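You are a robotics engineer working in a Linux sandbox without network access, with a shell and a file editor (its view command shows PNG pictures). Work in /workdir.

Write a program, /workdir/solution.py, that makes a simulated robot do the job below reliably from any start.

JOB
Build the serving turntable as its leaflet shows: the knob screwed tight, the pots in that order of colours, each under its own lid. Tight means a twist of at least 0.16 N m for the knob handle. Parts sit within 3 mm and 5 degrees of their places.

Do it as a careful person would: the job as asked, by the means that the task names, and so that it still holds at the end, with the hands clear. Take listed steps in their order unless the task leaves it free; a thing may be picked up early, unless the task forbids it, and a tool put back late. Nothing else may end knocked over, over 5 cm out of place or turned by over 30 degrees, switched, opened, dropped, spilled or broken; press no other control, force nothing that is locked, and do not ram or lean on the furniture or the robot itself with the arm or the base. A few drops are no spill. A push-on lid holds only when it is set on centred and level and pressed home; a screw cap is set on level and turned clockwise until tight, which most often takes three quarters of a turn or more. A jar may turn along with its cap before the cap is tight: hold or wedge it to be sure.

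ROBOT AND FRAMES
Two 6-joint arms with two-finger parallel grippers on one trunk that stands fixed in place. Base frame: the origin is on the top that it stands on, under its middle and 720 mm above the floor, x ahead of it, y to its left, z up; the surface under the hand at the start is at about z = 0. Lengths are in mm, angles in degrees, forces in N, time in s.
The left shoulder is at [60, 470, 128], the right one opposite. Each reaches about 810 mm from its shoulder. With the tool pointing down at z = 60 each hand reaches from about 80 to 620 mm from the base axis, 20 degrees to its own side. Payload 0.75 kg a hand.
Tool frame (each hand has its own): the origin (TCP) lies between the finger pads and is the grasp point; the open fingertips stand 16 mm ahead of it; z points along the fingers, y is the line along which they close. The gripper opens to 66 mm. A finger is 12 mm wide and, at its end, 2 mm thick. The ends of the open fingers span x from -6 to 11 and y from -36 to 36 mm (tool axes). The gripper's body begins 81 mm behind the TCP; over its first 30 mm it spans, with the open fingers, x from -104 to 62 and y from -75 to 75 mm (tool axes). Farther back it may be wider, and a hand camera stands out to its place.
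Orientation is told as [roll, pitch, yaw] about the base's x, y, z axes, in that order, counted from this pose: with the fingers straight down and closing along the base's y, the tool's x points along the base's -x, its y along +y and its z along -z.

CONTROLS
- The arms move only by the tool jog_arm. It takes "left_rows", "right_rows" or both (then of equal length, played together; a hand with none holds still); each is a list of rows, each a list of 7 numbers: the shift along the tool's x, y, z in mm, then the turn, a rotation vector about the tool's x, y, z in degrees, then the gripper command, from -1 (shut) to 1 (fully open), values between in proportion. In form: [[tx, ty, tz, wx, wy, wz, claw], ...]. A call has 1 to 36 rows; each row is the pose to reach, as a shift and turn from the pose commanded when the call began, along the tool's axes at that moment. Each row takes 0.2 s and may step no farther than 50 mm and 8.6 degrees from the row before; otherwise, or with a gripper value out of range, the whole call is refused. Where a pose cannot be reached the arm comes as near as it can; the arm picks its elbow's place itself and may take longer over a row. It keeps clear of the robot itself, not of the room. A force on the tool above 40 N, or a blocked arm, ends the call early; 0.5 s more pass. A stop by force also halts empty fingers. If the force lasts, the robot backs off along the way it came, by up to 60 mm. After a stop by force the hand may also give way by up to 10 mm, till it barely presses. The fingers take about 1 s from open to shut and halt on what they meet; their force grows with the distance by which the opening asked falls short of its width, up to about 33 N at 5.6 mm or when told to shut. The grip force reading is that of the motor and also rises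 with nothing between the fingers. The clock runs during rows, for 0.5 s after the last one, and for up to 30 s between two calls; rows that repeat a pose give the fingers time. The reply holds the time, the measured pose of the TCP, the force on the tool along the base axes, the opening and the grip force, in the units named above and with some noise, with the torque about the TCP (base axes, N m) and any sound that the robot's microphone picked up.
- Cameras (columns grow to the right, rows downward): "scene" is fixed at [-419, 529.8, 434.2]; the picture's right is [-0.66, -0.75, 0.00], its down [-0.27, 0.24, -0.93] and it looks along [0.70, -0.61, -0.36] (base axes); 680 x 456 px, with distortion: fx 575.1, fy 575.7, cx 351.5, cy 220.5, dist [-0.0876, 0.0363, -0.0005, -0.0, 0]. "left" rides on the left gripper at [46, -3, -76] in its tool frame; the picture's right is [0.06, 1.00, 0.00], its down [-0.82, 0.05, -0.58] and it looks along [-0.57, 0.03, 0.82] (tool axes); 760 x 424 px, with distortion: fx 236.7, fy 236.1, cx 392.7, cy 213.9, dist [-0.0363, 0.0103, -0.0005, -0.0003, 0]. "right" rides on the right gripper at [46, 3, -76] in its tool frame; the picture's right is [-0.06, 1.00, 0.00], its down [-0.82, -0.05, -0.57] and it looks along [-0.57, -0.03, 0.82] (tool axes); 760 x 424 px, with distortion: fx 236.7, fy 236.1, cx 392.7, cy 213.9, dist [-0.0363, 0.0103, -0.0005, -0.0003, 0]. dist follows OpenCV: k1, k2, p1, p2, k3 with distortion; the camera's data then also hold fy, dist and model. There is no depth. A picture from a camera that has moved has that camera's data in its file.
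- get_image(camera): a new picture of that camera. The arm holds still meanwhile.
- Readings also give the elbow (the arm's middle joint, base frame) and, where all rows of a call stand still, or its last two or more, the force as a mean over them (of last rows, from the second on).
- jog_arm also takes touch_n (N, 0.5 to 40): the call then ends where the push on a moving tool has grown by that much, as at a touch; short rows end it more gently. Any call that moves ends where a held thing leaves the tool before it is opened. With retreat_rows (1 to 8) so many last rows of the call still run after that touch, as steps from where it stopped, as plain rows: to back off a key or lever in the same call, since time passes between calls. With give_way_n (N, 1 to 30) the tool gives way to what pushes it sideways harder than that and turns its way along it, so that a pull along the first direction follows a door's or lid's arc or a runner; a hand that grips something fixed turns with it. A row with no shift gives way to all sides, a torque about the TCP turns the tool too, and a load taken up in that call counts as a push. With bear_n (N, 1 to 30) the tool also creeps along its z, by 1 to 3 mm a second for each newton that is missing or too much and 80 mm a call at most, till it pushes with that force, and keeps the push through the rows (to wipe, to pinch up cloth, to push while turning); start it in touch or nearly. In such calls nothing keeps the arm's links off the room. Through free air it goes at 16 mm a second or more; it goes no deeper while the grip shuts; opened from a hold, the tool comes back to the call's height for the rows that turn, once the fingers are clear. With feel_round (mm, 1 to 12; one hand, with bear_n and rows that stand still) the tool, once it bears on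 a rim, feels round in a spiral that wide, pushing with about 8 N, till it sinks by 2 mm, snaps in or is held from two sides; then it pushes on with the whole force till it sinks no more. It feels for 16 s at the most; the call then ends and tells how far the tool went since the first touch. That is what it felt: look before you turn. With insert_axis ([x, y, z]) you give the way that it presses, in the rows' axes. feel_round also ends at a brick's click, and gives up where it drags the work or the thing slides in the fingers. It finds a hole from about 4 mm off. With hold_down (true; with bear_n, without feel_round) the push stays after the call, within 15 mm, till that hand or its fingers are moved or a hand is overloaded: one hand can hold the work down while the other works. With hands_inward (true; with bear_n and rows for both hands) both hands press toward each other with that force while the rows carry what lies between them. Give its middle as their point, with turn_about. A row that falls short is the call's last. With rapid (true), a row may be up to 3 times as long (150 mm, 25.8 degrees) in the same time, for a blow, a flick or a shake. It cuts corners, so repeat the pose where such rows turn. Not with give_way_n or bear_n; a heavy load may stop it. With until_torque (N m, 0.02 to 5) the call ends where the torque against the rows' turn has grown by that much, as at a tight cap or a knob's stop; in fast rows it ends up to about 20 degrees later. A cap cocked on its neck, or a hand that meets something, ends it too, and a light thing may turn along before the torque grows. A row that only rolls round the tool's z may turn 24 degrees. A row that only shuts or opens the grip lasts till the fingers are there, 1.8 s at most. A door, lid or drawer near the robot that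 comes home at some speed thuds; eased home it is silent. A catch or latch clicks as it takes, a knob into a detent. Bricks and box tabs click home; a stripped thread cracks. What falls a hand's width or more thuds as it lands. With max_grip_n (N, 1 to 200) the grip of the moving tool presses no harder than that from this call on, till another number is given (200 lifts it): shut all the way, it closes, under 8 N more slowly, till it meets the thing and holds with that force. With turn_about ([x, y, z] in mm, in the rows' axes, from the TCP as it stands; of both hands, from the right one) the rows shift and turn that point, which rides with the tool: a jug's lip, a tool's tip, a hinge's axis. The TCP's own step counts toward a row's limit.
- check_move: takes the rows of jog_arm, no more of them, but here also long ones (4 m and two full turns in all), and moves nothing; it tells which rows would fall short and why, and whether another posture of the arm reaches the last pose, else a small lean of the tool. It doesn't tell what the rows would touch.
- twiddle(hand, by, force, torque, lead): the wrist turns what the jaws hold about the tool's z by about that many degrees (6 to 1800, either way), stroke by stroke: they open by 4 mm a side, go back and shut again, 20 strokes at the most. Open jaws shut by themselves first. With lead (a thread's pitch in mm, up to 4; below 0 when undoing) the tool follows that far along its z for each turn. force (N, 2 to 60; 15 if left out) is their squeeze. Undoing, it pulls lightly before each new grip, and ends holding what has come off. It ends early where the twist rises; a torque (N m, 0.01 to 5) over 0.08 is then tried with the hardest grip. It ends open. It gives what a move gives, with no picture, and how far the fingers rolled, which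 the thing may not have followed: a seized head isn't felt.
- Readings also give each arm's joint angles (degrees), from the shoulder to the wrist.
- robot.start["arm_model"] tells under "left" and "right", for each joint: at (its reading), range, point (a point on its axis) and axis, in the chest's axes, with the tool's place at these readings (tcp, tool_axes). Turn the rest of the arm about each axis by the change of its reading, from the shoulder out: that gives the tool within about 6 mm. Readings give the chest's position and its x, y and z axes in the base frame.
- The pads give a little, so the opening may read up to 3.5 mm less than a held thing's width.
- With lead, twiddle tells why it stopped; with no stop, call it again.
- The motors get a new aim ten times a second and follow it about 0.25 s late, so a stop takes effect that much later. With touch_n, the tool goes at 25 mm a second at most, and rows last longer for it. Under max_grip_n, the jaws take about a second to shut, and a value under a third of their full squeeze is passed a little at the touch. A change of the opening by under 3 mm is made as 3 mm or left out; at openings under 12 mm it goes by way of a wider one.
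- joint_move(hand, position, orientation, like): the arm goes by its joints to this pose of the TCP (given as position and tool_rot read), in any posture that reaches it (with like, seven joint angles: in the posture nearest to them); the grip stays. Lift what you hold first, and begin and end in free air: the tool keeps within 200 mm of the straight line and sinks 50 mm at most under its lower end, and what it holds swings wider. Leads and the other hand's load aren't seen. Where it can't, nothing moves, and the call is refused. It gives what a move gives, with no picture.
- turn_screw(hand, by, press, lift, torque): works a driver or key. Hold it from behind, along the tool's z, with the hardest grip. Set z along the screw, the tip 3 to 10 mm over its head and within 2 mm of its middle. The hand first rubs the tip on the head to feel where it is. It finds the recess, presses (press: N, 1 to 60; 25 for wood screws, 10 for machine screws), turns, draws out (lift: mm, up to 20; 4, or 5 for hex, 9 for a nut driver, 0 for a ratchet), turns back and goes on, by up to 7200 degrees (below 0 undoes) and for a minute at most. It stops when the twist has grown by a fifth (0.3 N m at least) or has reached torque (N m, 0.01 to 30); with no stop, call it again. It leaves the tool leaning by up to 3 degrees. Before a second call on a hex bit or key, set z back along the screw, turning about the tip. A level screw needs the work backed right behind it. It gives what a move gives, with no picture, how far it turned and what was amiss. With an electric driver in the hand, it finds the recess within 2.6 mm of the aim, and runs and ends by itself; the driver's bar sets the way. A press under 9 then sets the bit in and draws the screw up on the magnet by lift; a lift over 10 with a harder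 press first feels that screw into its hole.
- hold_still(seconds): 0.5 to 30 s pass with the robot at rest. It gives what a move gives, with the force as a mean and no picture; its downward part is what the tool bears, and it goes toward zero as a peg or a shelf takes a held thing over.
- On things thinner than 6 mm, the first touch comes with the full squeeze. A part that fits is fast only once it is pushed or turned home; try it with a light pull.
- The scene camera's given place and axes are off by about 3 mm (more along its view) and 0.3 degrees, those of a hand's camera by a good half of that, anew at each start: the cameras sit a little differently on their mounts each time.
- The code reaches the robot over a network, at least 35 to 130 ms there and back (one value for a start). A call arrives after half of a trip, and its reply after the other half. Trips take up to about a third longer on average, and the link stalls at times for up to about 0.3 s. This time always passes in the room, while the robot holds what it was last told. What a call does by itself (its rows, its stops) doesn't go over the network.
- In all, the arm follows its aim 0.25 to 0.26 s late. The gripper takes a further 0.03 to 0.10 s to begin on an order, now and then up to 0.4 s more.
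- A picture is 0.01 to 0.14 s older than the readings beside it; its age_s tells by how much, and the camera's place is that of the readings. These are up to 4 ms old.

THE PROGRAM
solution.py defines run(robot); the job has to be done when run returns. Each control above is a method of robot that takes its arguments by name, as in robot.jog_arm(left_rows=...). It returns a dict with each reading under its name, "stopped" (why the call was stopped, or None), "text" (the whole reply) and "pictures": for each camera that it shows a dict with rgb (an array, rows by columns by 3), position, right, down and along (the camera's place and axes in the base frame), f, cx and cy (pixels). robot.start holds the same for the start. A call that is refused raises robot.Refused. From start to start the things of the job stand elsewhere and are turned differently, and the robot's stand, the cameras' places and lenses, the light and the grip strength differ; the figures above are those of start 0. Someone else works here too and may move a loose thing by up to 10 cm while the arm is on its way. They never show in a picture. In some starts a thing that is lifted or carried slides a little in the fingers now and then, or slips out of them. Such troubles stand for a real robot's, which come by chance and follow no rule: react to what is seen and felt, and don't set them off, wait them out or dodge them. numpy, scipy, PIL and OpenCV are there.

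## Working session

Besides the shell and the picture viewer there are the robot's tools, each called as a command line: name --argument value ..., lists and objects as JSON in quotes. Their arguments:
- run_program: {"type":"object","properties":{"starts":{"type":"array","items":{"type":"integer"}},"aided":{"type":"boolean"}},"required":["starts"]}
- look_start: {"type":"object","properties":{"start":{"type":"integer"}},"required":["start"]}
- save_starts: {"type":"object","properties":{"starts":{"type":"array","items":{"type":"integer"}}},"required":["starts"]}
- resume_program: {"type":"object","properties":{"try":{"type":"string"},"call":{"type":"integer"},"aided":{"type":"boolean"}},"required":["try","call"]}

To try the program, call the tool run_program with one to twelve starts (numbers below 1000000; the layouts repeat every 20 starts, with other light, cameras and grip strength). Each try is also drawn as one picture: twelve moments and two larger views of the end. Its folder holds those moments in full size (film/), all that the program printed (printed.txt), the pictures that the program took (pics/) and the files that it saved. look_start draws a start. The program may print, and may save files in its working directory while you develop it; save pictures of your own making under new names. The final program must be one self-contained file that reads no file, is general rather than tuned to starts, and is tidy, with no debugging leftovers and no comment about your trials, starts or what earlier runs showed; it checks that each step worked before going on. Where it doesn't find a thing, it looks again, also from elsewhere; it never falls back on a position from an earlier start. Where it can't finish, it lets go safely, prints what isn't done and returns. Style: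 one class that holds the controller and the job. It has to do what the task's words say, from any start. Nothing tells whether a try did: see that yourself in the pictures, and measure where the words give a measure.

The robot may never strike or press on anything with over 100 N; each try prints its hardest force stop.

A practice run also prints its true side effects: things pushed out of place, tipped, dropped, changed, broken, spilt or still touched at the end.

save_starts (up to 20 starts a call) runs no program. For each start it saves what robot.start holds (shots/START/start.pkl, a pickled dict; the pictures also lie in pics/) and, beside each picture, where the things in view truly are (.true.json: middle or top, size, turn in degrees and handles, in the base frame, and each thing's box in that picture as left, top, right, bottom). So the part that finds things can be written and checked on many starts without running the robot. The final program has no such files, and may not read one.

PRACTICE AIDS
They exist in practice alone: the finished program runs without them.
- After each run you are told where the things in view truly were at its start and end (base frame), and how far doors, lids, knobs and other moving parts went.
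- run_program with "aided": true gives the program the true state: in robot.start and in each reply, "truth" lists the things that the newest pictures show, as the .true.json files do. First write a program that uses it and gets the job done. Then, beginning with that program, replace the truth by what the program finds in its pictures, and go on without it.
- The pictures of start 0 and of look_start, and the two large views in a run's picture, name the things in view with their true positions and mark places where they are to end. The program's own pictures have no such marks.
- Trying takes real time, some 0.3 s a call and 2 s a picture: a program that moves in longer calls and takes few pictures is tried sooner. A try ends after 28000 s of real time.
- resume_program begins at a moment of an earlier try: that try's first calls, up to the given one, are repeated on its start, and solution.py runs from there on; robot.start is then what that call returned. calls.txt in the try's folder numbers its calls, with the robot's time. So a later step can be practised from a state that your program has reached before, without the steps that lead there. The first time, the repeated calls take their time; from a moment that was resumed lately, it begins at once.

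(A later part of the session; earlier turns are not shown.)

```bash
cd /workdir; ls runs/020_start0 | head -20; ls runs/020_start0/ck*; sed -n 1,170p runs/020_start0/log.txt | cut -c1-170
```

```text
calls.txt
ck_0.pkl
ck_111.pkl
ck_133.pkl
ck_139.pkl
ck_167.pkl
ck_182.pkl
ck_204.pkl
ck_219.pkl
ck_255.pkl
ck_291.pkl
ck_359.pkl
ck_375.pkl
ck_393.pkl
ck_412.pkl
ck_428.pkl
ck_436.pkl
ck_452.pkl
ck_468.pkl
ck_489.pkl
runs/020_start0/ck_0.pkl
runs/020_start0/ck_111.pkl
runs/020_start0/ck_133.pkl
runs/020_start0/ck_139.pkl
runs/020_start0/ck_167.pkl
runs/020_start0/ck_182.pkl
runs/020_start0/ck_204.pkl
runs/020_start0/ck_219.pkl
runs/020_start0/ck_255.pkl
runs/020_start0/ck_291.pkl
runs/020_start0/ck_359.pkl
runs/020_start0/ck_375.pkl
runs/020_start0/ck_393.pkl
runs/020_start0/ck_412.pkl
runs/020_start0/ck_428.pkl
runs/020_start0/ck_436.pkl
runs/020_start0/ck_452.pkl
runs/020_start0/ck_468.pkl
runs/020_start0/ck_489.pkl
runs/020_start0/ck_495.pkl
runs/020_start0/ck_520.pkl
runs/020_start0/ck_546.pkl
runs/020_start0/ck_556.pkl
runs/020_start0/ck_574.pkl
runs/020_start0/ck_97.pkl
=== STEP 0 placed 0 real 0
[5|6s] look left [271.1  69.6 228.9]
[5|6s]   FIND base [ 355.5 -106.1    7.4] seen 0.53 sup 0.91 like 0.60 tilt 3.0
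[7|10s] look left [316.3 -11.6 184.8]
[7|10s]   see base [352.8 -83.7   0.7] seen 0.96 sup 0.90 like 0.62 tilt 0.5 d=[ 0.5 -0.   0.7]
[9|13s] look left [314.5 -11.9 169.5]
[9|13s]   see base [353.4 -88.3   0.6] seen 0.96 sup 0.88 like 0.57 tilt 0.1 d=[ 0.1 -1.3  0.6]
[11|17s] look left [312.6 -12.5 175.1]
[11|17s]   see base [351.7 -86.4  -0.1] seen 0.89 sup 0.92 like 0.62 tilt 0.0 d=[-0.5  1.1 -0.1]
[13|20s] look left [291.6  24.5 138.5]
[13|20s]   see base [352.7 -85.9  -0.4] seen 0.90 sup 0.84 like 0.61 tilt 0.1 d=[ 1.2  0.7 -0.4]
[15|23s] look left [303.1  12.2 127.9]
[15|23s]   see base [353.3 -86.5   0.2] seen 0.90 sup 0.88 like 0.56 tilt 0.1 d=[ 0.  -0.3  0.2]
[18|30s] look right [267.7 -70.  231.3]
[18|30s]   FIND base [374.8 -85.1   2.6] seen 0.84 sup 0.94 like 0.62 tilt 3.6 d=[21.2  1.7  2.6]
[20|34s] look right [ 301.9 -137.5  185.2]
[20|34s]   see base [348.5 -76.3   0.9] seen 0.98 sup 0.92 like 0.56 tilt 1.0 d=[-1.9 -3.1  0.9]
[22|36s] look right [ 298.7 -146.9  170.4]
[22|36s]   see base [349.2 -78.9  -0.1] seen 0.98 sup 0.90 like 0.56 tilt 0.0 d=[ 0.6 -1.  -0.1]
[24|41s] look right [ 298.  -149.5  167.3]
[24|41s]   see base [347.4 -78.7  -0.2] seen 0.89 sup 0.92 like 0.59 tilt 0.3 d=[-1.6  0.6 -0.2]
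[26|44s] look right [ 274.3 -180.6  139.5]
[26|44s]   see base [348.4 -79.1  -0.2] seen 0.93 sup 0.75 like 0.58 tilt 0.1 d=[ 0.3  0.5 -0.2]
[28|47s] look right [ 283.4 -167.8  131.3]
[28|47s]   see base [348.  -80.2  -0.3] seen 0.87 sup 0.90 like 0.51 tilt 0.1 d=[-0.3 -0.7 -0.3]
[30|50s] look right [271.1 -70.9 230.8]
[30|50s]   see base [352.  -84.2  -0.1] seen 0.93 sup 0.96 like 0.60 tilt 0.1 d=[ 0.2  0.1 -0.1]
[30|50s]   FIND leaflet [ 529.5 -122.4   57.6] seen 0.70 sup 0.96 like 0.77 tilt 60.1
[30|50s]   FIND platter [345.1 192.4   0.2] seen 0.17 sup 0.81 like 0.57 tilt 0.2
[30|50s]   FIND red pot [ 385.1 -359.6   -0.7] seen 1.00 sup 0.74 like 0.73 tilt 0.1
[30|50s]   FIND yellow pot [ 293.  -280.6   -0.7] seen 1.00 sup 0.94 like 0.68 tilt 0.1
[30|50s]   FIND white pot [ 391.5 -260.4    0.4] seen 0.81 sup 0.94 like 0.76 tilt 0.1
[30|50s]   FIND red lid [ 304.1 -380.    -0.2] seen 1.00 sup 0.85 like 0.74 tilt 0.2
[30|50s]   FIND yellow lid [ 296.3 -466.1   -0. ] seen 0.31 sup 0.80 like 0.51 tilt 0.0
[30|50s]   FIND knob [ 359.6 -451.6   -0.2] seen 0.54 sup 0.52 like 0.56 tilt 0.0
[30|50s]   FIND ball [148.3 177.2  11.1] seen 1.00 sup 0.72 like 0.83 tilt 0.0
[30|50s]   FIND ball [146.4 230.4  11.1] seen 1.00 sup 0.68 like 0.82 tilt 0.0
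[30|50s]   FIND ball [153.4 125.6  11.6] seen 1.00 sup 0.60 like 0.87 tilt 0.0
[30|50s]   FIND ball [142.5 282.7  11.2] seen 0.92 sup 0.61 like 0.84 tilt 0.0
[32|55s] look right [ 410.9 -241.7  229.6]
[32|55s]   see base [351.7 -84.3  -0.1] seen 0.59 sup 0.95 like 0.50 tilt 0.1 d=[-0.2 -0.2 -0.1]
[32|55s]   see leaflet [ 530.  -120.1   55.6] seen 0.17 sup 0.85 like 0.50 tilt 60.0 d=[ 0.4  2.2 -3.4]
[32|55s]   see red pot [ 385.1 -360.4   -0.4] seen 1.00 sup 0.71 like 0.80 tilt 0.3 d=[ 0.  -0.9 -0.4]
[32|55s]   see yellow pot none
[32|55s]   FIND blue pot [ 548.2 -254.1   -0. ] seen 1.00 sup 0.61 like 0.82 tilt 0.1
[32|55s]   see white pot [ 392.  -261.5    0.7] seen 1.00 sup 0.87 like 0.86 tilt 0.0 d=[ 0.4 -1.1  0.7]
[32|55s]   see red lid none
[32|55s]   FIND yellow lid [ 296.5 -466.1    0.2] seen 0.33 sup 0.68 like 0.57 tilt 0.1
[32|55s]   FIND white lid [505.8 169.8   0. ] seen 0.25 sup 0.60 like 0.39 tilt 0.0
[32|55s]   see knob none
[32|55s]   see ball none
[32|55s]   see ball none
[32|55s]   see ball none
[32|55s]   see ball none
[34|58s] look right [ 280.2 -299.7  240.4]
[34|58s]   see base [352.2 -83.   -1.4] seen 0.53 sup 0.88 like 0.60 tilt 0.3 d=[ 0.5  1.4 -1.4]
[34|58s]   see leaflet [ 532.4 -118.7   55.2] seen 0.15 sup 0.80 like 0.50 tilt 60.0 d=[ 2.4  1.4 -3.8]
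[34|58s]   see red pot [ 384.8 -359.8    0. ] seen 1.00 sup 0.60 like 0.77 tilt 0.1 d=[-0.3  0.6  0. ]
[34|58s]   see yellow pot [ 292.7 -280.7    0.2] seen 1.00 sup 0.85 like 0.72 tilt 0.0 d=[-0.3 -0.1  0.2]
[34|58s]   see blue pot [ 547.4 -254.3   -0.2] seen 1.00 sup 0.51 like 0.69 tilt 0.0 d=[-0.8 -0.2 -0.2]
[34|58s]   see white pot [ 391.4 -261.6    0.8] seen 1.00 sup 0.94 like 0.85 tilt 0.1 d=[-0.6 -0.1  0.8]
[34|58s]   see red lid [ 304.1 -380.9   -0.4] seen 1.00 sup 0.88 like 0.75 tilt 0.0 d=[-0.  -0.9 -0.4]
[34|58s]   FIND green lid [ 215.4 -313.5   -0.2] seen 0.83 sup 0.92 like 0.75 tilt 0.0
[34|58s]   FIND yellow lid [ 296.2 -466.8   -0.1] seen 1.00 sup 0.93 like 0.70 tilt 0.1
[34|58s]   see knob none
[34|58s]   see ball none
[34|58s]   see ball none
[34|58s]   see ball none
[34|58s]   see ball none
[36|62s] look right [ 139.9 -208.9  270.6]
[36|62s]   see base [352.8 -83.5  -0.2] seen 0.56 sup 0.81 like 0.57 tilt 0.2 d=[ 0.5 -0.6 -0.2]
[36|62s]   see leaflet [ 529.1 -120.9   58.7] seen 1.00 sup 0.94 like 0.74 tilt 60.0 d=[-3.3 -2.3 -0.3]
[36|62s]   see red pot none
[36|62s]   see yellow pot [ 291.9 -280.5    0.7] seen 1.00 sup 0.82 like 0.67 tilt 0.1 d=[-0.8  0.2  0.7]
[36|62s]   see blue pot none
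[36|62s]   see white pot [ 391.4 -261.1    0.8] seen 1.00 sup 0.73 like 0.78 tilt 0.1 d=[0.  0.5 0.8]
[36|62s]   see red lid none
[36|62s]   see green lid [ 215.4 -313.5   -0.1] seen 0.86 sup 0.83 like 0.77 tilt 0.0 d=[-0.  -0.  -0.1]
[36|62s]   see yellow lid none
[36|62s]   FIND blue lid [ 143.4 -177.4   -0.2] seen 1.00 sup 0.93 like 0.87 tilt 0.0
[36|62s]   FIND white lid [ 117.4 -328.5    0.4] seen 1.00 sup 0.93 like 0.86 tilt 0.1
[36|62s]   see knob none
[36|62s]   see ball [149.4 178.3  11.2] seen 1.00 sup 0.72 like 0.84 tilt 0.0 d=[1.1 1.  0.2]
[36|62s]   see ball [145.9 230.3  10.8] seen 0.75 sup 0.63 like 0.87 tilt 0.0 d=[-0.5 -0.1 -0.2]
[36|62s]   see ball [152.5 125.7  11.3] seen 1.00 sup 0.72 like 0.85 tilt 0.0 d=[-0.8  0.1  0.3]
[36|62s]   see ball none
[36|62s]   FIND ball [155.9  73.3  11.1] seen 1.00 sup 0.64 like 0.83 tilt 0.0
[39|69s] look left [271.5  71.4 231.3]
[39|69s]   see base [352.1 -84.2  -0.4] seen 0.60 sup 0.92 like 0.56 tilt 0.2 d=[-0.5 -0.6 -0.4]
[39|69s]   see leaflet [ 529.  -123.3   58. ] seen 1.00 sup 0.93 like 0.74 tilt 60.1 d=[-0.1 -2.4 -1. ]
[39|69s]   FIND platter [344.8 192.9   0.3] seen 0.83 sup 0.90 like 0.71 tilt 0.0
[39|69s]   see red pot none
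[39|69s]   see yellow pot none
[39|69s]   see blue pot none
[39|69s]   see white pot none
[39|69s]   see red lid none
[39|69s]   see green lid [ 215.3 -312.5   -0.3] seen 1.00 sup 0.80 like 0.72 tilt 0.1 d=[-0.2  1.  -0.3]
[39|69s]   see yellow lid none
[39|69s]   see blue lid [ 143.4 -178.1   -0.9] seen 1.00 sup 0.88 like 0.86 tilt 0.1 d=[ 0.  -0.7 -0.9]
[39|69s]   see white lid [ 118.4 -324.1    0.3] seen 0.42 sup 0.73 like 0.71 tilt 0.1 d=[1.  4.4 0.3]
[39|69s]   see knob none
[39|69s]   see ball none
[39|69s]   see ball none
[39|69s]   see ball none
[39|69s]   see ball none
[39|69s]   see ball none
[39|69s]   FIND ball [ 128.5 -289.8   11. ] seen 0.58 sup 0.55 like 0.74 tilt 0.0
[41|73s] look left [409.2 240.2 229.6]
[41|73s]   see base [352.2 -86.   -0.8] seen 0.43 sup 0.85 like 0.53 tilt 0.2 d=[ 0.1 -1.8 -0.8]
[41|73s]   see platter [345.2 192.2  -0.3] seen 0.62 sup 0.88 like 0.70 tilt 0.2 d=[ 0.3 -0.8 -0.3]
[41|73s]   see red pot none
[41|73s]   see yellow pot none
[41|73s]   see blue pot none
[41|73s]   see white pot none
[41|73s]   see red lid none
[41|73s]   see green lid none
[41|73s]   see yellow lid none
[41|73s]   see blue lid none
[41|73s]   see white lid none
[41|73s]   see knob none
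[41|73s]   see ball none
[41|73s]   see ball none
[41|73s]   see ball none
[41|73s]   see ball none
[41|73s]   see ball none
[41|73s]   see ball none
[43|76s] look left [281.  300.3 240.9]
[43|76s]   see base [352.7 -86.   -1.1] seen 0.52 sup 0.76 like 0.60 tilt 0.1 d=[ 0.5 -0.1 -1.1]
[43|76s]   see platter [345.3 192.3   0.1] seen 0.75 sup 0.87 like 0.69 tilt 0.1 d=[-0.   0.1  0.1]
[43|76s]   see red pot none
[43|76s]   see yellow pot none
[43|76s]   see blue pot none
[43|76s]   see white pot none
[43|76s]   see red lid none
[43|76s]   see green lid none
[43|76s]   see yellow lid none
[43|76s]   see blue lid none
[43|76s]   see white lid none
[43|76s]   see knob none
[43|76s]   see ball none
[43|76s]   see ball none
[43|76s]   see ball none
[43|76s]   see ball none
[43|76s]   see ball none
[43|76s]   see ball none
[45|78s] look left [139.3 210.9 272.9]
[45|78s]   see base none
[45|78s]   see platter [345.6 193.1   1.4] seen 0.99 sup 0.79 like 0.68 tilt 0.1 d=[0.6 0.7 1.4]
[45|78s]   see red pot none
[45|78s]   see yellow pot none
[45|78s]   see blue pot none
[45|78s]   see white pot none
[45|78s]   see red lid [ 304.  -378.8   -0. ] seen 0.33 sup 0.75 like 0.57 tilt 0.0 d=[-0.   2.1 -0. ]
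[45|78s]   see green lid [ 215.6 -313.3   -0.9] seen 0.81 sup 0.57 like 0.74 tilt 0.0 d=[ 0.3 -0.8 -0.9]
[45|78s]   see yellow lid none
[45|78s]   see blue lid [ 144.5 -177.6   -0.4] seen 1.00 sup 0.80 like 0.85 tilt 0.1 d=[ 1.1  0.5 -0.4]
[45|78s]   see white lid none
[45|78s]   see knob none
[45|78s]   see ball [147.6 179.5  10.9] seen 1.00 sup 0.60 like 0.83 tilt 0.0 d=[-1.8  1.2 -0.1]
[45|78s]   see ball [146.5 229.4  10.8] seen 1.00 sup 0.72 like 0.79 tilt 0.0 d=[ 0.6 -0.9 -0.2]
[45|78s]   see ball [151.3 127.5  10.9] seen 1.00 sup 0.68 like 0.83 tilt 0.0 d=[-1.2  1.8 -0.1]
[45|78s]   see ball [142.3 280.6  10.9] seen 1.00 sup 0.72 like 0.74 tilt 0.0 d=[-0.2 -2.1 -0.1]
[45|78s]   see ball [154.3  77.   10.7] seen 1.00 sup 0.60 like 0.82 tilt 0.0 d=[-1.6  3.7 -0.3]
[45|78s]   see ball none
[48|85s] look right [ 494.1 -279.2  157.9]
[48|85s]   see base [351.8 -82.6  -0.9] seen 0.34 sup 0.92 like 0.54 tilt 0.5 d=[-0.9  3.4 -0.9]
[48|85s]   see platter none
[48|85s]   see red pot none
[48|85s]   FIND green pot [ 521.5 -390.7   -0.3] seen 1.00 sup 0.87 like 0.76 tilt 0.1
[48|85s]   see yellow pot none
```

View /workdir/start0/pics/000_scene.png

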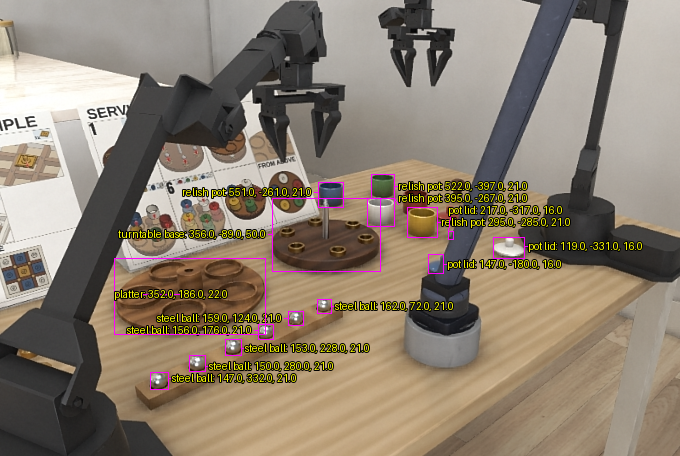

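```bash
cd /workdir; grep -v "see .* none" runs/020_start0/log.txt | sed -n 95,190p | cut -c1-170; grep -n "yellow lid" runs/020_start0/log.txt | cut -c1-150 | sed -n 1,60p
```

```text
[48|85s]   see base [351.8 -82.6  -0.9] seen 0.34 sup 0.92 like 0.54 tilt 0.5 d=[-0.9  3.4 -0.9]
[48|85s]   FIND green pot [ 521.5 -390.7   -0.3] seen 1.00 sup 0.87 like 0.76 tilt 0.1
[48|85s]   see blue pot [ 549.2 -254.5   -0.2] seen 1.00 sup 0.71 like 0.87 tilt 0.3 d=[ 1.9 -0.2 -0.2]
[50|88s] look right [ 521.2 -390.6  157.6]
[50|88s]   see green pot [ 521.5 -390.7    0.2] seen 1.00 sup 0.77 like 0.75 tilt 0.1 d=[0.  0.  0.2]
[50|88s]   see blue pot [ 549.  -254.7   -0.6] seen 0.28 sup 0.81 like 0.68 tilt 0.1 d=[-0.2 -0.2 -0.6]
[52|91s] look right [ 295.5 -465.2  158. ]
[52|91s]   see green pot [ 520.6 -391.1    0.2] seen 1.00 sup 0.60 like 0.73 tilt 0.1 d=[-0.9 -0.4  0.2]
[52|91s]   see yellow pot [ 293.1 -281.4    0. ] seen 1.00 sup 0.87 like 0.64 tilt 0.1 d=[ 1.1 -0.8  0. ]
[52|91s]   see red lid [ 304.  -381.1   -0.4] seen 1.00 sup 0.80 like 0.70 tilt 0.1 d=[-0.1 -2.4 -0.4]
[52|91s]   see green lid [ 215.3 -313.    -0.3] seen 0.39 sup 0.72 like 0.68 tilt 0.1 d=[-0.3  0.3 -0.3]
[52|91s]   see yellow lid [ 296.  -467.5    0.5] seen 1.00 sup 0.93 like 0.73 tilt 0.0 d=[-0.1 -0.7  0.5]
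[52|91s]   FIND knob [ 373.7 -489.7   -0.2] seen 1.00 sup 0.72 like 0.66 tilt 0.0
[54|95s] look right [ 118.8 -323.8  160.7]
[54|95s]   see base [354.2 -83.   -0.7] seen 0.76 sup 0.63 like 0.61 tilt 0.1 d=[ 2.4 -0.4 -0.7]
[54|95s]   see platter [346.8 193.6  -1.5] seen 1.00 sup 0.51 like 0.55 tilt 0.2 d=[ 1.3  1.2 -1.5]
[54|95s]   see red pot [ 384.9 -361.     0.1] seen 0.34 sup 0.84 like 0.68 tilt 0.0 d=[ 0.1 -1.1  0.1]
[54|95s]   see green pot [ 520.3 -391.     0.2] seen 0.16 sup 0.77 like 0.49 tilt 0.0 d=[-0.3  0.1  0.2]
[54|95s]   see red lid [ 305.2 -381.4   -0.9] seen 1.00 sup 0.93 like 0.70 tilt 0.2 d=[ 1.2 -0.3 -0.9]
[54|95s]   see green lid [ 215.9 -313.8    0.1] seen 0.69 sup 0.87 like 0.74 tilt 0.1 d=[ 0.6 -0.8  0.1]
[54|95s]   see yellow lid [ 295.1 -467.1    1.1] seen 0.81 sup 0.73 like 0.69 tilt 0.3 d=[-0.9  0.4  1.1]
[54|95s]   see blue lid [ 144.2 -177.    -0.6] seen 1.00 sup 0.90 like 0.87 tilt 0.0 d=[-0.4  0.5 -0.6]
[54|95s]   see white lid [ 117.5 -329.3    0.8] seen 1.00 sup 0.93 like 0.85 tilt 0.0 d=[-0.9 -5.1  0.8]
[54|95s]   see ball [152.  123.6  11. ] seen 0.50 sup 0.62 like 0.71 tilt 0.0 d=[ 0.8 -3.9  0. ]
[54|95s]   see ball [141.1 282.3  10.9] seen 0.58 sup 0.79 like 0.76 tilt 0.0 d=[-1.1  1.7 -0.1]
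[54|95s]   see ball [156.3  74.8  10.8] seen 0.92 sup 0.82 like 0.75 tilt 0.0 d=[ 2.  -2.2 -0.2]
[56|99s] look right [ 372.9 -489.9  159.4]
[56|99s]   see red pot [ 385.3 -360.7   -0.3] seen 1.00 sup 0.80 like 0.74 tilt 0.1 d=[ 0.4  0.3 -0.3]
[56|99s]   see green pot [ 521.  -390.7    0.5] seen 0.39 sup 0.68 like 0.67 tilt 0.1 d=[0.7 0.3 0.5]
[56|99s]   see white pot [ 392.1 -262.4    0.6] seen 1.00 sup 0.95 like 0.86 tilt 0.1 d=[ 0.8 -1.2  0.6]
[56|99s]   see red lid [ 303.8 -382.     0.6] seen 0.47 sup 0.86 like 0.64 tilt 0.1 d=[-1.3 -0.6  0.6]
[56|99s]   see yellow lid [ 295.9 -467.5    0.4] seen 0.50 sup 0.87 like 0.67 tilt 0.0 d=[ 0.8 -0.3  0.4]
[56|99s]   see knob [ 373.2 -489.5   -0.2] seen 1.00 sup 0.91 like 0.69 tilt 0.1 d=[-0.5  0.1 -0.2]
[58|104s] look right [ 168.4 -101.1  218.6]
[58|104s]   see base [352.6 -84.6  -1. ] seen 0.76 sup 0.85 like 0.61 tilt 0.1 d=[-1.6 -1.6 -1. ]
[58|104s]   see platter [344.8 191.7   0. ] seen 0.54 sup 0.63 like 0.47 tilt 0.3 d=[-2.  -1.9  0. ]
[58|104s]   see red pot [ 384.4 -360.1   -0.5] seen 0.90 sup 0.73 like 0.71 tilt 0.1 d=[-0.9  0.6 -0.5]
[58|104s]   see yellow pot [ 292.4 -281.    -0.1] seen 1.00 sup 0.88 like 0.66 tilt 0.1 d=[-0.5  0.3 -0.1]
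[58|104s]   see red lid [ 303.8 -381.5   -0.7] seen 1.00 sup 0.90 like 0.77 tilt 0.1 d=[ 0.1  0.4 -0.7]
[58|104s]   see green lid [ 215.2 -313.9   -0.2] seen 1.00 sup 0.93 like 0.77 tilt 0.0 d=[-0.7 -0.1 -0.2]
[58|104s]   see yellow lid [ 295.9 -461.6    0.3] seen 0.64 sup 0.58 like 0.68 tilt 0.0 d=[0.  5.8 0.3]
[58|104s]   see blue lid [ 143.6 -177.9   -0.1] seen 1.00 sup 0.93 like 0.88 tilt 0.0 d=[-0.5 -0.9 -0.1]
[60|108s] look right [ 230.8 -429.5  261. ]
[60|108s]   see base [352.4 -82.3  -1.8] seen 0.43 sup 0.73 like 0.54 tilt 0.3 d=[-0.2  2.2 -1.8]
[60|108s]   see red pot [ 384.  -361.1   -0. ] seen 1.00 sup 0.55 like 0.75 tilt 0.0 d=[-0.4 -0.9 -0. ]
[60|108s]   see yellow pot [ 292.1 -281.8    0.2] seen 0.66 sup 0.80 like 0.67 tilt 0.0 d=[-0.3 -0.7  0.2]
[60|108s]   see red lid [ 303.6 -381.4   -0.4] seen 1.00 sup 0.77 like 0.70 tilt 0.1 d=[-0.2  0.1 -0.4]
[60|108s]   see green lid [ 215.4 -313.5   -0.6] seen 1.00 sup 0.77 like 0.76 tilt 0.1 d=[ 0.2  0.5 -0.6]
[60|108s]   see yellow lid [ 295.7 -467.4    0. ] seen 1.00 sup 0.93 like 0.68 tilt 0.1 d=[-0.3 -5.7  0. ]
[60|108s]   see blue lid [ 143.1 -177.8   -0.1] seen 0.39 sup 0.78 like 0.75 tilt 0.0 d=[-0.5  0.2 -0.1]
[60|108s]   see knob [ 372.8 -489.9   -0.1] seen 1.00 sup 0.76 like 0.62 tilt 0.0 d=[-0.4 -0.3 -0.1]
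[62|111s] look right [ 390.2 -399.4  219.2]
[62|111s]   see base [352.  -82.6  -1.4] seen 0.49 sup 0.86 like 0.58 tilt 0.3 d=[-0.4 -0.3 -1.4]
[62|111s]   see red pot [ 385.1 -361.1    0.3] seen 1.00 sup 0.80 like 0.74 tilt 0.1 d=[1.1 0.  0.3]
[62|111s]   see green pot [ 520.9 -390.5    0.6] seen 1.00 sup 0.65 like 0.76 tilt 0.1 d=[-0.1  0.3  0.6]
[62|111s]   see yellow pot [ 293.1 -281.6   -0.2] seen 0.18 sup 0.72 like 0.62 tilt 0.0 d=[ 1.   0.1 -0.2]
[62|111s]   see white pot [ 392.1 -262.3    0.5] seen 1.00 sup 0.95 like 0.86 tilt 0.1 d=[0.1 0.2 0.5]
[62|111s]   see red lid [ 308.  -382.5   -0.1] seen 0.53 sup 0.55 like 0.76 tilt 0.0 d=[ 4.4 -1.1 -0.1]
[62|111s]   see yellow lid [ 296.2 -467.5    0.2] seen 0.44 sup 0.85 like 0.70 tilt 0.0 d=[ 0.5 -0.2  0.2]
[62|111s]   see knob [ 373.4 -490.4   -0.5] seen 1.00 sup 0.91 like 0.63 tilt 0.0 d=[ 0.5 -0.5 -0.5]
[64|114s] look right [ 370.5 -128.8  209.1]
[64|114s]   see base [351.7 -85.1   0.5] seen 0.79 sup 0.96 like 0.63 tilt 0.2 d=[-0.4 -2.4  0.5]
[64|114s]   see platter [344.7 192.3  -0.4] seen 0.62 sup 0.79 like 0.65 tilt 0.2 d=[-0.   0.6 -0.4]
[64|114s]   see red pot [ 385.3 -361.5   -1. ] seen 1.00 sup 0.77 like 0.77 tilt 0.1 d=[ 0.3 -0.5 -1. ]
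[64|114s]   see yellow pot [ 293.1 -281.8   -0.6] seen 0.33 sup 0.83 like 0.60 tilt 0.0 d=[ 0.  -0.2 -0.6]
[64|114s]   see white pot [ 391.9 -261.7    0.6] seen 1.00 sup 0.94 like 0.84 tilt 0.1 d=[-0.1  0.6  0.6]
[64|114s]   see red lid [ 303.6 -381.8   -0.3] seen 0.39 sup 0.84 like 0.66 tilt 0.1 d=[-4.5  0.7 -0.3]
[66|118s] look right [ 171.4 -298.8  162.6]
[66|118s]   see base [353.7 -83.7  -0.5] seen 0.55 sup 0.64 like 0.55 tilt 0.2 d=[ 2.   1.3 -0.5]
[66|118s]   see red pot [ 384.6 -361.    -0.1] seen 0.48 sup 0.54 like 0.68 tilt 0.0 d=[-0.7  0.5 -0.1]
[66|118s]   see yellow pot [ 292.8 -281.4    0.1] seen 1.00 sup 0.87 like 0.68 tilt 0.2 d=[-0.4  0.3  0.1]
[66|118s]   see white pot [ 390.7 -262.3    1.1] seen 1.00 sup 0.85 like 0.79 tilt 0.1 d=[-1.3 -0.6  1.1]
[66|118s]   see green lid [ 215.8 -313.8   -0.1] seen 1.00 sup 0.88 like 0.75 tilt 0.1 d=[ 0.3 -0.3 -0.1]
[66|118s]   see yellow lid [ 295.5 -466.5    0.8] seen 0.47 sup 0.86 like 0.59 tilt 0.2 d=[-0.7  1.   0.8]
[66|118s]   see blue lid [ 143.9 -177.5   -0.1] seen 1.00 sup 0.90 like 0.88 tilt 0.1 d=[ 0.8  0.3 -0.1]
[66|118s]   see white lid [ 117.5 -329.     0.8] seen 0.72 sup 0.91 like 0.85 tilt 0.0 d=[-0.   0.2  0.8]
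[68|122s] look right [ 340.2 -330.1  159.1]
[68|122s]   see base [352.  -81.1  -1.6] seen 0.34 sup 0.72 like 0.54 tilt 0.8 d=[-1.7  2.6 -1.6]
[68|122s]   see red pot [ 384.9 -361.1   -0.3] seen 0.91 sup 0.84 like 0.80 tilt 0.2 d=[ 0.3 -0.1 -0.3]
[68|122s]   see green pot [ 520.9 -390.7    0.2] seen 0.45 sup 0.57 like 0.66 tilt 0.0 d=[ 0.1 -0.3  0.2]
[68|122s]   see yellow pot [ 292.7 -281.6   -0.2] seen 1.00 sup 0.84 like 0.73 tilt 0.1 d=[-0.  -0.2 -0.2]
[68|122s]   see blue pot [ 548.4 -255.2   -0.1] seen 1.00 sup 0.61 like 0.73 tilt 0.1 d=[-0.5 -0.5 -0.1]
[68|122s]   see white pot [ 391.7 -262.4    0.7] seen 0.84 sup 0.94 like 0.84 tilt 0.1 d=[ 1.1 -0.1  0.7]
[68|122s]   see red lid [ 303.7 -381.4   -0.5] seen 1.00 sup 0.90 like 0.75 tilt 0.0 d=[ 0.1  0.5 -0.5]
[68|122s]   see yellow lid [ 295.4 -466.4    1.8] seen 0.47 sup 0.86 like 0.68 tilt 0.2 d=[-0.   0.1  1.8]
[68|122s]   see knob [ 372.8 -489.9    0.1] seen 1.00 sup 0.68 like 0.59 tilt 0.0 d=[-0.5  0.5  0.1]
[71|128s] look left [171.1  99.9 217.6]
[71|128s]   see base [352.7 -84.8  -0.8] seen 0.88 sup 0.87 like 0.54 tilt 0.1 d=[ 0.7 -3.7 -0.8]
[71|128s]   see platter [345.4 192.3   0.3] seen 0.53 sup 0.88 like 0.63 tilt 0.1 d=[ 0.1 -0.   0.3]
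[71|128s]   see green pot [ 520.4 -393.    -0.9] seen 0.82 sup 0.70 like 0.61 tilt 0.2 d=[-0.5 -2.3 -0.9]
[71|128s]   see blue pot [ 550.  -255.8   -0.9] seen 1.00 sup 0.57 like 0.47 tilt 0.3 d=[ 1.5 -0.6 -0.9]
[71|128s]   see white pot [ 390.2 -259.2    0.4] seen 0.48 sup 0.68 like 0.67 tilt 0.1 d=[-1.6  3.2  0.4]
[71|128s]   see ball [149.6 177.2  10.7] seen 1.00 sup 0.68 like 0.81 tilt 0.0 d=[ 2.  -2.3 -0.3]
[71|128s]   see ball [146.1 230.9  10.2] seen 0.62 sup 0.80 like 0.84 tilt 0.0 d=[-0.4  1.5 -0.8]
[71|128s]   see ball [151.4 126.4  11. ] seen 1.00 sup 0.64 like 0.79 tilt 0.0 d=[-0.6  2.8 -0. ]
[71|128s]   see ball [156.1  77.3  10.9] seen 1.00 sup 0.64 like 0.87 tilt 0.0 d=[-0.2  2.5 -0.1]
34:[30|50s]   FIND yellow lid [ 296.3 -466.1   -0. ] seen 0.31 sup 0.80 like 0.51 tilt 0.0
48:[32|55s]   FIND yellow lid [ 296.5 -466.1    0.2] seen 0.33 sup 0.68 like 0.57 tilt 0.1
64:[34|58s]   FIND yellow lid [ 296.2 -466.8   -0.1] seen 1.00 sup 0.93 like 0.70 tilt 0.1
79:[36|62s]   see yellow lid none
98:[39|69s]   see yellow lid none
117:[41|73s]   see yellow lid none
136:[43|76s]   see yellow lid none
155:[45|78s]   see yellow lid none
175:[48|85s]   see yellow lid none
195:[50|88s]   see yellow lid none
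215:[52|91s]   see yellow lid [ 296.  -467.5    0.5] seen 1.00 sup 0.93 like 0.73 tilt 0.0 d=[-0.1 -0.7  0.5]
236:[54|95s]   see yellow lid [ 295.1 -467.1    1.1] seen 0.81 sup 0.73 like 0.69 tilt 0.3 d=[-0.9  0.4  1.1]
256:[56|99s]   see yellow lid [ 295.9 -467.5    0.4] seen 0.50 sup 0.87 like 0.67 tilt 0.0 d=[ 0.8 -0.3  0.4]
275:[58|104s]   see yellow lid [ 295.9 -461.6    0.3] seen 0.64 sup 0.58 like 0.68 tilt 0.0 d=[0.  5.8 0.3]
294:[60|108s]   see yellow lid [ 295.7 -467.4    0. ] seen 1.00 sup 0.93 like 0.68 tilt 0.1 d=[-0.3 -5.7  0. ]
313:[62|111s]   see yellow lid [ 296.2 -467.5    0.2] seen 0.44 sup 0.85 like 0.70 tilt 0.0 d=[ 0.5 -0.2  0.2]
332:[64|114s]   see yellow lid none
351:[66|118s]   see yellow lid [ 295.5 -466.5    0.8] seen 0.47 sup 0.86 like 0.59 tilt 0.2 d=[-0.7  1.   0.8]
370:[68|122s]   see yellow lid [ 295.4 -466.4    1.8] seen 0.47 sup 0.86 like 0.68 tilt 0.2 d=[-0.   0.1  1.8]
389:[71|128s]   see yellow lid none
408:[73|132s]   see yellow lid none
428:[75|135s]   see yellow lid none
448:[77|138s]   see yellow lid none
467:[79|142s]   see yellow lid none
487:[81|145s]   see yellow lid [ 295.6 -454.9   -0.2] seen 0.58 sup 0.84 like 0.59 tilt 0.1 d=[ 0.2 11.5 -0.2]
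500:{'base': (354, -87), 'leaflet': (529, -123), 'platter': (346, 192), 'red pot': (385, -361), 'green pot': (520, -390), 'yellow pot': (292, -281), '
570:[141|243s]   see yellow lid [ 293.7 -443.7    0.2] seen 0.64 sup 0.74 like 0.61 tilt 0.1 d=[-1.9 11.2  0.2]
587:[143|245s]   see yellow lid [ 292.6 -444.3    0.2] seen 0.64 sup 0.82 like 0.62 tilt 0.1 d=[-1.1 -0.5  0.2]
597:{'base': (354, -87), 'leaflet': (529, -123), 'platter': (346, 192), 'red pot': (386, -362), 'green pot': (521, -391), 'yellow pot': (292, -280), '
686:[221|358s]   see yellow lid none
700:[223|360s]   see yellow lid none
707:{'base': (352, -85), 'leaflet': (529, -123), 'platter': (326, 259), 'red pot': (386, -362), 'green pot': (521, -391), 'yellow pot': (292, -280), '
745:[258|414s]   see yellow lid none
749:[260|415s]   see yellow lid none
869:[395|690s]   see yellow lid none
930:[454|783s]   see yellow lid none
965:[491|835s]   see yellow lid none
967:[494|838s]   see yellow lid none
968:[494|838s] SETBACK the yellow lid is not where it was
972:[497|842s]   see yellow lid none
973:[497|842s]   FIND yellow lid [ 295.8 -467.2    0.2] seen 1.00 sup 0.93 like 0.71 tilt 0.1
978:[499|844s]   see yellow lid [ 295.7 -467.6    0.3] seen 1.00 sup 0.93 like 0.73 tilt 0.0 d=[-0.1 -0.4  0.3]
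984:{'base': (349, -86), 'leaflet': (529, -123), 'platter': (349, -86), 'red pot': (357, -163), 'green pot': (278, -117), 'yellow pot': (297, -29), 'b
986:[501|846s]   see yellow lid [ 295.7 -467.6    0.9] seen 0.94 sup 0.93 like 0.73 tilt 0.1 d=[ 0.  -0.   0.9]
987:[503|849s] shut on yellow lid lean 0 j6 -3 in tool [3.4 0.1 8.1]
990:[506|852s]   grip yellow lid [-0.   0.1  0.3  0.5 -1.   0. ] seen 0.56 sup 0.79 like 0.54 w 14.0
992:[508|858s]   grip yellow lid [-0.1 -0.1 -0.7 -0.2 -0.4 -0. ] seen 0.56 sup 0.75 like 0.58 w 14.0
994:[515|866s] insert yellow lid at [298.  -25.9 131. ] err [-0.2 -0.7 10.7] rot [-0.2  0.6  0.1] w 14.0 F [4.8, 9.1, 1.0] T [0.08, -0.01, -0.02]
1000:[520|872s]   see yellow lid [296.9 -28.8  87.8] seen 0.81 sup 0.88 like 0.74 tilt 5.1 d=[0.4 0.5 0.8]
```

```bash
cd /workdir; awk '/=== STEP 255/,/=== STEP 375/' runs/020_start0/log.txt | grep -v "see .* none" | grep -v " look " | cut -c1-200 | head -90
```

```text
=== STEP 255 placed 7 real 360
[258|414s]   see knob [ 373.1 -489.9    0.1] seen 1.00 sup 0.91 like 0.68 tilt 0.1 d=[ 2.8 -8.1  0.1]
[258|414s]   see red pot [ 385.1 -360.9    0. ] seen 0.51 sup 0.86 like 0.63 tilt 0.2 d=[-1.   1.4  0. ]
[260|415s]   see knob [ 373.4 -489.8    0. ] seen 1.00 sup 0.87 like 0.68 tilt 0.1 d=[0.2 0.1 0. ]
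[260|415s]   see red pot [ 385.2 -360.5   -0.4] seen 0.58 sup 0.85 like 0.57 tilt 0.3 d=[ 0.2  0.4 -0.4]
[261|418s] shut on knob lean 0 j6 -3 in tool [0.  0.6 0.8]
[262|419s]   width 30.2
[264|421s]   grip knob [ 0.9  0.4  2.2  0.9 -2.4  0. ] seen 0.71 sup 0.87 like 0.58 w 30.2
[266|426s]   grip knob [ 1.4 -0.2 -0.1 -0.4 -2.2 -0. ] seen 0.67 sup 0.87 like 0.44 w 30.2
[266|426s]   see platter [352.8 -85.3  41.4] seen 0.47 sup 0.80 like 0.60 tilt 0.2 d=[-0.  -0.3 -0.6]
[271|431s] insert knob at [353.9 -84.  154.6] err [ 0.2 -0.2 18. ] rot [-0.2 -0.4 -0.3] w 30.2 F [6.5, 9.2, 0.6] T [-0.15, 0.05, -0.02]
[272|433s]     down at [354.3 -83.6 150. ] err [ 0.6  0.1 13.4] rot [-0.2 -0.7 -0.2] w 30.2 F [2.9, 4.0, 15.8] T [-0.21, 0.22, -0.01]
[273|440s]     spiral at [354.6 -83.3 150.1] err [ 0.9  0.4 13.5] rot [-0.2 -0.9 -0.3] w 30.2 F [-6.6, -8.1, 5.9] T [0.07, 0.08, 0.02]
[274|448s]     spiral at [355.  -82.9 150. ] err [ 1.3  0.9 13.4] rot [-0.3 -0.5 -0.1] w 30.2 F [-6.8, -9.0, 5.7] T [0.07, 0.09, -0.02]
[274|448s]   inserted False
[276|449s]   grip knob [-0.7  0.3  0.4  0.5  0.8 -0. ] seen 0.67 sup 0.70 like 0.50 w 30.2
[276|449s]   see platter [352.8 -85.3  41.6] seen 0.50 sup 0.83 like 0.62 tilt 0.2 d=[-0.   0.  -0.4]
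[277|450s] insert knob at [353.4 -83.4 152.4] err [-0.1  0.2 16.2] rot [-0.  0.  0.] w 30.2 F [7.5, 8.3, 1.8] T [-0.11, 0.11, -0.01]
[278|452s]     down at [353.9 -82.9 149.8] err [ 0.4  0.8 13.6] rot [-0.1 -0.9  0. ] w 30.2 F [3.7, 3.4, 17.4] T [-0.18, 0.25, -0.01]
[279|459s]     spiral at [354.1 -83.3 149.9] err [ 0.6  0.3 13.6] rot [-0.2 -0.6 -0.3] w 30.2 F [-7.8, -7.9, 4.3] T [0.16, 0.09, 0.03]
[280|467s]     spiral at [354.9 -82.3 150. ] err [ 1.4  1.3 13.7] rot [-0.3 -0.6 -0.5] w 30.2 F [-7.5, -8.7, 5.7] T [0.05, 0.05, 0.01]
[280|467s]   inserted False
[282|468s]   grip knob [-2.3 -0.2  0.1 -0.6  3.8  0. ] seen 0.71 sup 0.67 like 0.39 w 30.2
[282|468s]   see platter [352.8 -85.3  41.7] seen 0.49 sup 0.79 like 0.61 tilt 0.2 d=[ 0.  -0.  -0.3]
[283|470s] insert knob at [353.5 -84.5 153.8] err [ 0.3  0.1 17.5] rot [0.1 0.  0.3] w 30.2 F [6.3, 9.1, 1.3] T [-0.12, 0.15, 0.0]
[284|472s]     down at [354.3 -84.1 149.6] err [ 1.1  0.6 13.2] rot [ 0.1 -1.   0. ] w 30.2 F [3.0, 3.5, 15.4] T [-0.06, 0.16, -0.03]
[285|479s]     spiral at [355.2 -84.8 149.4] err [ 2.  -0.2 13.1] rot [-0.2 -0.6  0.2] w 30.2 F [-5.9, -8.0, 3.7] T [0.03, 0.03, 0.05]
[286|487s]     spiral at [353.6 -84.  145. ] err [0.4 0.6 8.7] rot [-0.1  0.2 -0.5] w 30.2 F [-8.2, -9.8, -0.4] T [0.08, 0.06, 0.01]
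[286|487s]   inserted True
[289|497s]   roll True j6 135 at [353.3 -86.1 143.3]  w 30.2 F [-0.2, -1.9, 7.4] T [-0.01, 0.3, 0.12]
=== STEP 291 placed 8 real 466
[293|505s]   see platter [353.6 -84.4  41.5] seen 0.54 sup 0.83 like 0.64 tilt 0.3 d=[ 0.8  0.9 -0.5]
[296|510s]   see platter [353.6 -84.9  41.9] seen 0.48 sup 0.77 like 0.57 tilt 0.2 d=[-0.1 -0.5 -0.1]
[298|512s] shut on knob lean 0 j6 -160 in tool [-0.5  0.3  1. ]
[299|513s]   width 30.4
[300|521s]   roll True j6 135 at [352.9 -85.  141.7]  w 30.4 F [-0.1, -0.7, -4.3] T [-0.03, 0.03, 0.02]
[303|526s]   see platter [352.  -86.6  41.4] seen 0.51 sup 0.82 like 0.57 tilt 0.2 d=[-1.5 -1.7 -0.6]
[305|528s] shut on knob lean 0 j6 -160 in tool [-0.1  0.1  0.4]
[306|529s]   width 30.4
[307|536s]   roll True j6 135 at [351.1 -87.3 138.3]  w 30.4 F [2.2, 3.6, -1.0] T [-0.15, 0.26, 0.07]
[310|541s]   see platter [350.6 -86.2  41.6] seen 0.50 sup 0.78 like 0.61 tilt 0.2 d=[-1.4  0.4 -0.4]
[312|543s] shut on knob lean 0 j6 -160 in tool [-0.5  0.3 -0.3]
[313|544s]   width 30.4
[314|550s]   roll True j6 135 at [351.3 -86.2 136.9]  w 30.4 F [-0.4, 1.0, 0.7] T [-0.11, 0.25, 0.03]
[317|555s]   see platter [350.9 -86.4  41.4] seen 0.49 sup 0.77 like 0.60 tilt 0.2 d=[ 0.3 -0.2 -0.6]
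[323|562s] shut on knob lean 0 j6 -160 in tool [-0.7 -0.1  0.6]
[324|563s]   width 30.4
[325|570s]   roll True j6 134 at [351.  -86.7 137.6]  w 30.4 F [5.6, 7.0, 1.5] T [-0.03, 0.33, 0.05]
[328|575s]   see platter [350.7 -87.   41.8] seen 0.49 sup 0.78 like 0.61 tilt 0.2 d=[-0.2 -0.6 -0.2]
[329|576s] shut on knob lean 0 j6 -160 in tool [ 0.6  0.  -0.7]
[330|577s]   width 30.4
[331|583s]   roll True j6 134 at [352.5 -88.4 136.6]  w 30.4 F [-1.9, -4.3, 0.2] T [0.04, 0.26, 0.04]
[334|588s]   see platter [351.5 -87.3  41.6] seen 0.49 sup 0.77 like 0.60 tilt 0.2 d=[ 0.8 -0.3 -0.4]
[338|592s] shut on knob lean 1 j6 -160 in tool [0.4 0.4 0.7]
[339|594s]   width 30.2
[340|601s]   roll True j6 135 at [352.4 -87.9 138.2]  w 30.2 F [-2.5, -3.2, 1.8] T [-0.09, 0.25, 0.04]
[343|606s]   see platter [351.7 -87.4  41.8] seen 0.49 sup 0.78 like 0.60 tilt 0.2 d=[ 0.2 -0.1 -0.2]
[344|607s] shut on knob lean 0 j6 -160 in tool [0.2 0.5 0.7]
[345|608s]   width 30.2
[346|614s]   roll True j6 134 at [351.1 -89.3 137.5]  w 30.2 F [1.0, -1.0, -3.4] T [0.1, 0.02, 0.09]
[349|619s]   see platter [350.3 -88.4  41.8] seen 0.47 sup 0.74 like 0.65 tilt 0.2 d=[-1.4 -1.  -0.2]
[349|619s] shut on knob lean 0 j6 -160 in tool [-0.6  0.   0.1]
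[350|621s]   width 30.4
  [351] jog_arm STOP stopped in row 5 (right hand): the torque grew by the amount asked; the commanded pose is now the measured one
[352|623s]   roll False j6 -126 at [349.  -87.2 137.8]  w 30.4 F [1.0, 0.9, -0.5] T [0.14, 0.0, -0.05]
[354|626s]   roll True j6 -117 at [348.9 -87.3 137.7]  w 30.4 F [3.1, 3.7, 15.9] T [-0.3, 0.25, 0.25]
[355|628s]   roll True j6 -107 at [348.9 -87.2 137.6]  w 30.2 F [3.2, 3.5, 15.9] T [-0.28, 0.26, 0.3]
[356|630s]   roll True j6 -98 at [348.6 -86.8 137. ]  w 30.2 F [0.6, -0.2, 7.5] T [-0.13, 0.12, 0.27]
=== STEP 359 placed 8 real 600
[361|641s]   see green pot [ 521.  -391.3    0.5] seen 1.00 sup 0.80 like 0.72 tilt 0.0 d=[-0.1  0.2  0.5]
[363|644s] shut on green pot lean 1 j6 -3 in tool [ 3.9 -0.5 -0.6]
[364|646s]   width 54.5
[366|648s]   grip green pot [-0.4 -1.4  0.1 -1.5  0.4 -0. ] seen 0.67 sup 0.60 like 0.45 w 54.5
[368|652s]   grip green pot [ 1.   1.2  0.3  1.2 -1.4 -0. ] seen 0.67 sup 0.87 like 0.68 w 54.5
[368|652s]   see platter [348.4 -86.8  41.7] seen 0.29 sup 0.67 like 0.55 tilt 0.1 d=[-1.9  1.6 -0.3]
[370|655s] insert green pot at [ 327.6 -158.3   96.1] err [-0.5 -0.6 12.2] rot [-0.2  0.  -0.1] w 54.5 F [-4.9, -6.5, -1.5] T [0.07, -0.07, 0.03]
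[371|657s]     down at [ 327.3 -157.8   87.1] err [-0.8 -0.1  3.2] rot [-0.2 -0.1  0. ] w 54.5 F [0.9, 0.6, 1.9] T [-0.12, 0.13, -0.03]
[372|658s]     down at [ 328.1 -157.3   84.5] err [0.  0.4 0.6] rot [-0.2 -0.4  0.1] w 54.5 F [2.0, 0.5, 5.3] T [-0.17, 0.04, 0.0]
[372|658s]   inserted True
[375|661s]   see platter [348.6 -86.4  42. ] seen 0.37 sup 0.74 like 0.56 tilt 0.4 d=[ 0.2  0.4 -0. ]
[375|661s]   see green pot [ 324.9 -160.    52.3] seen 0.97 sup 0.94 like 0.74 tilt 0.5 d=[-0.9  0.   0.3]
=== STEP 375 placed 9 real 625
```

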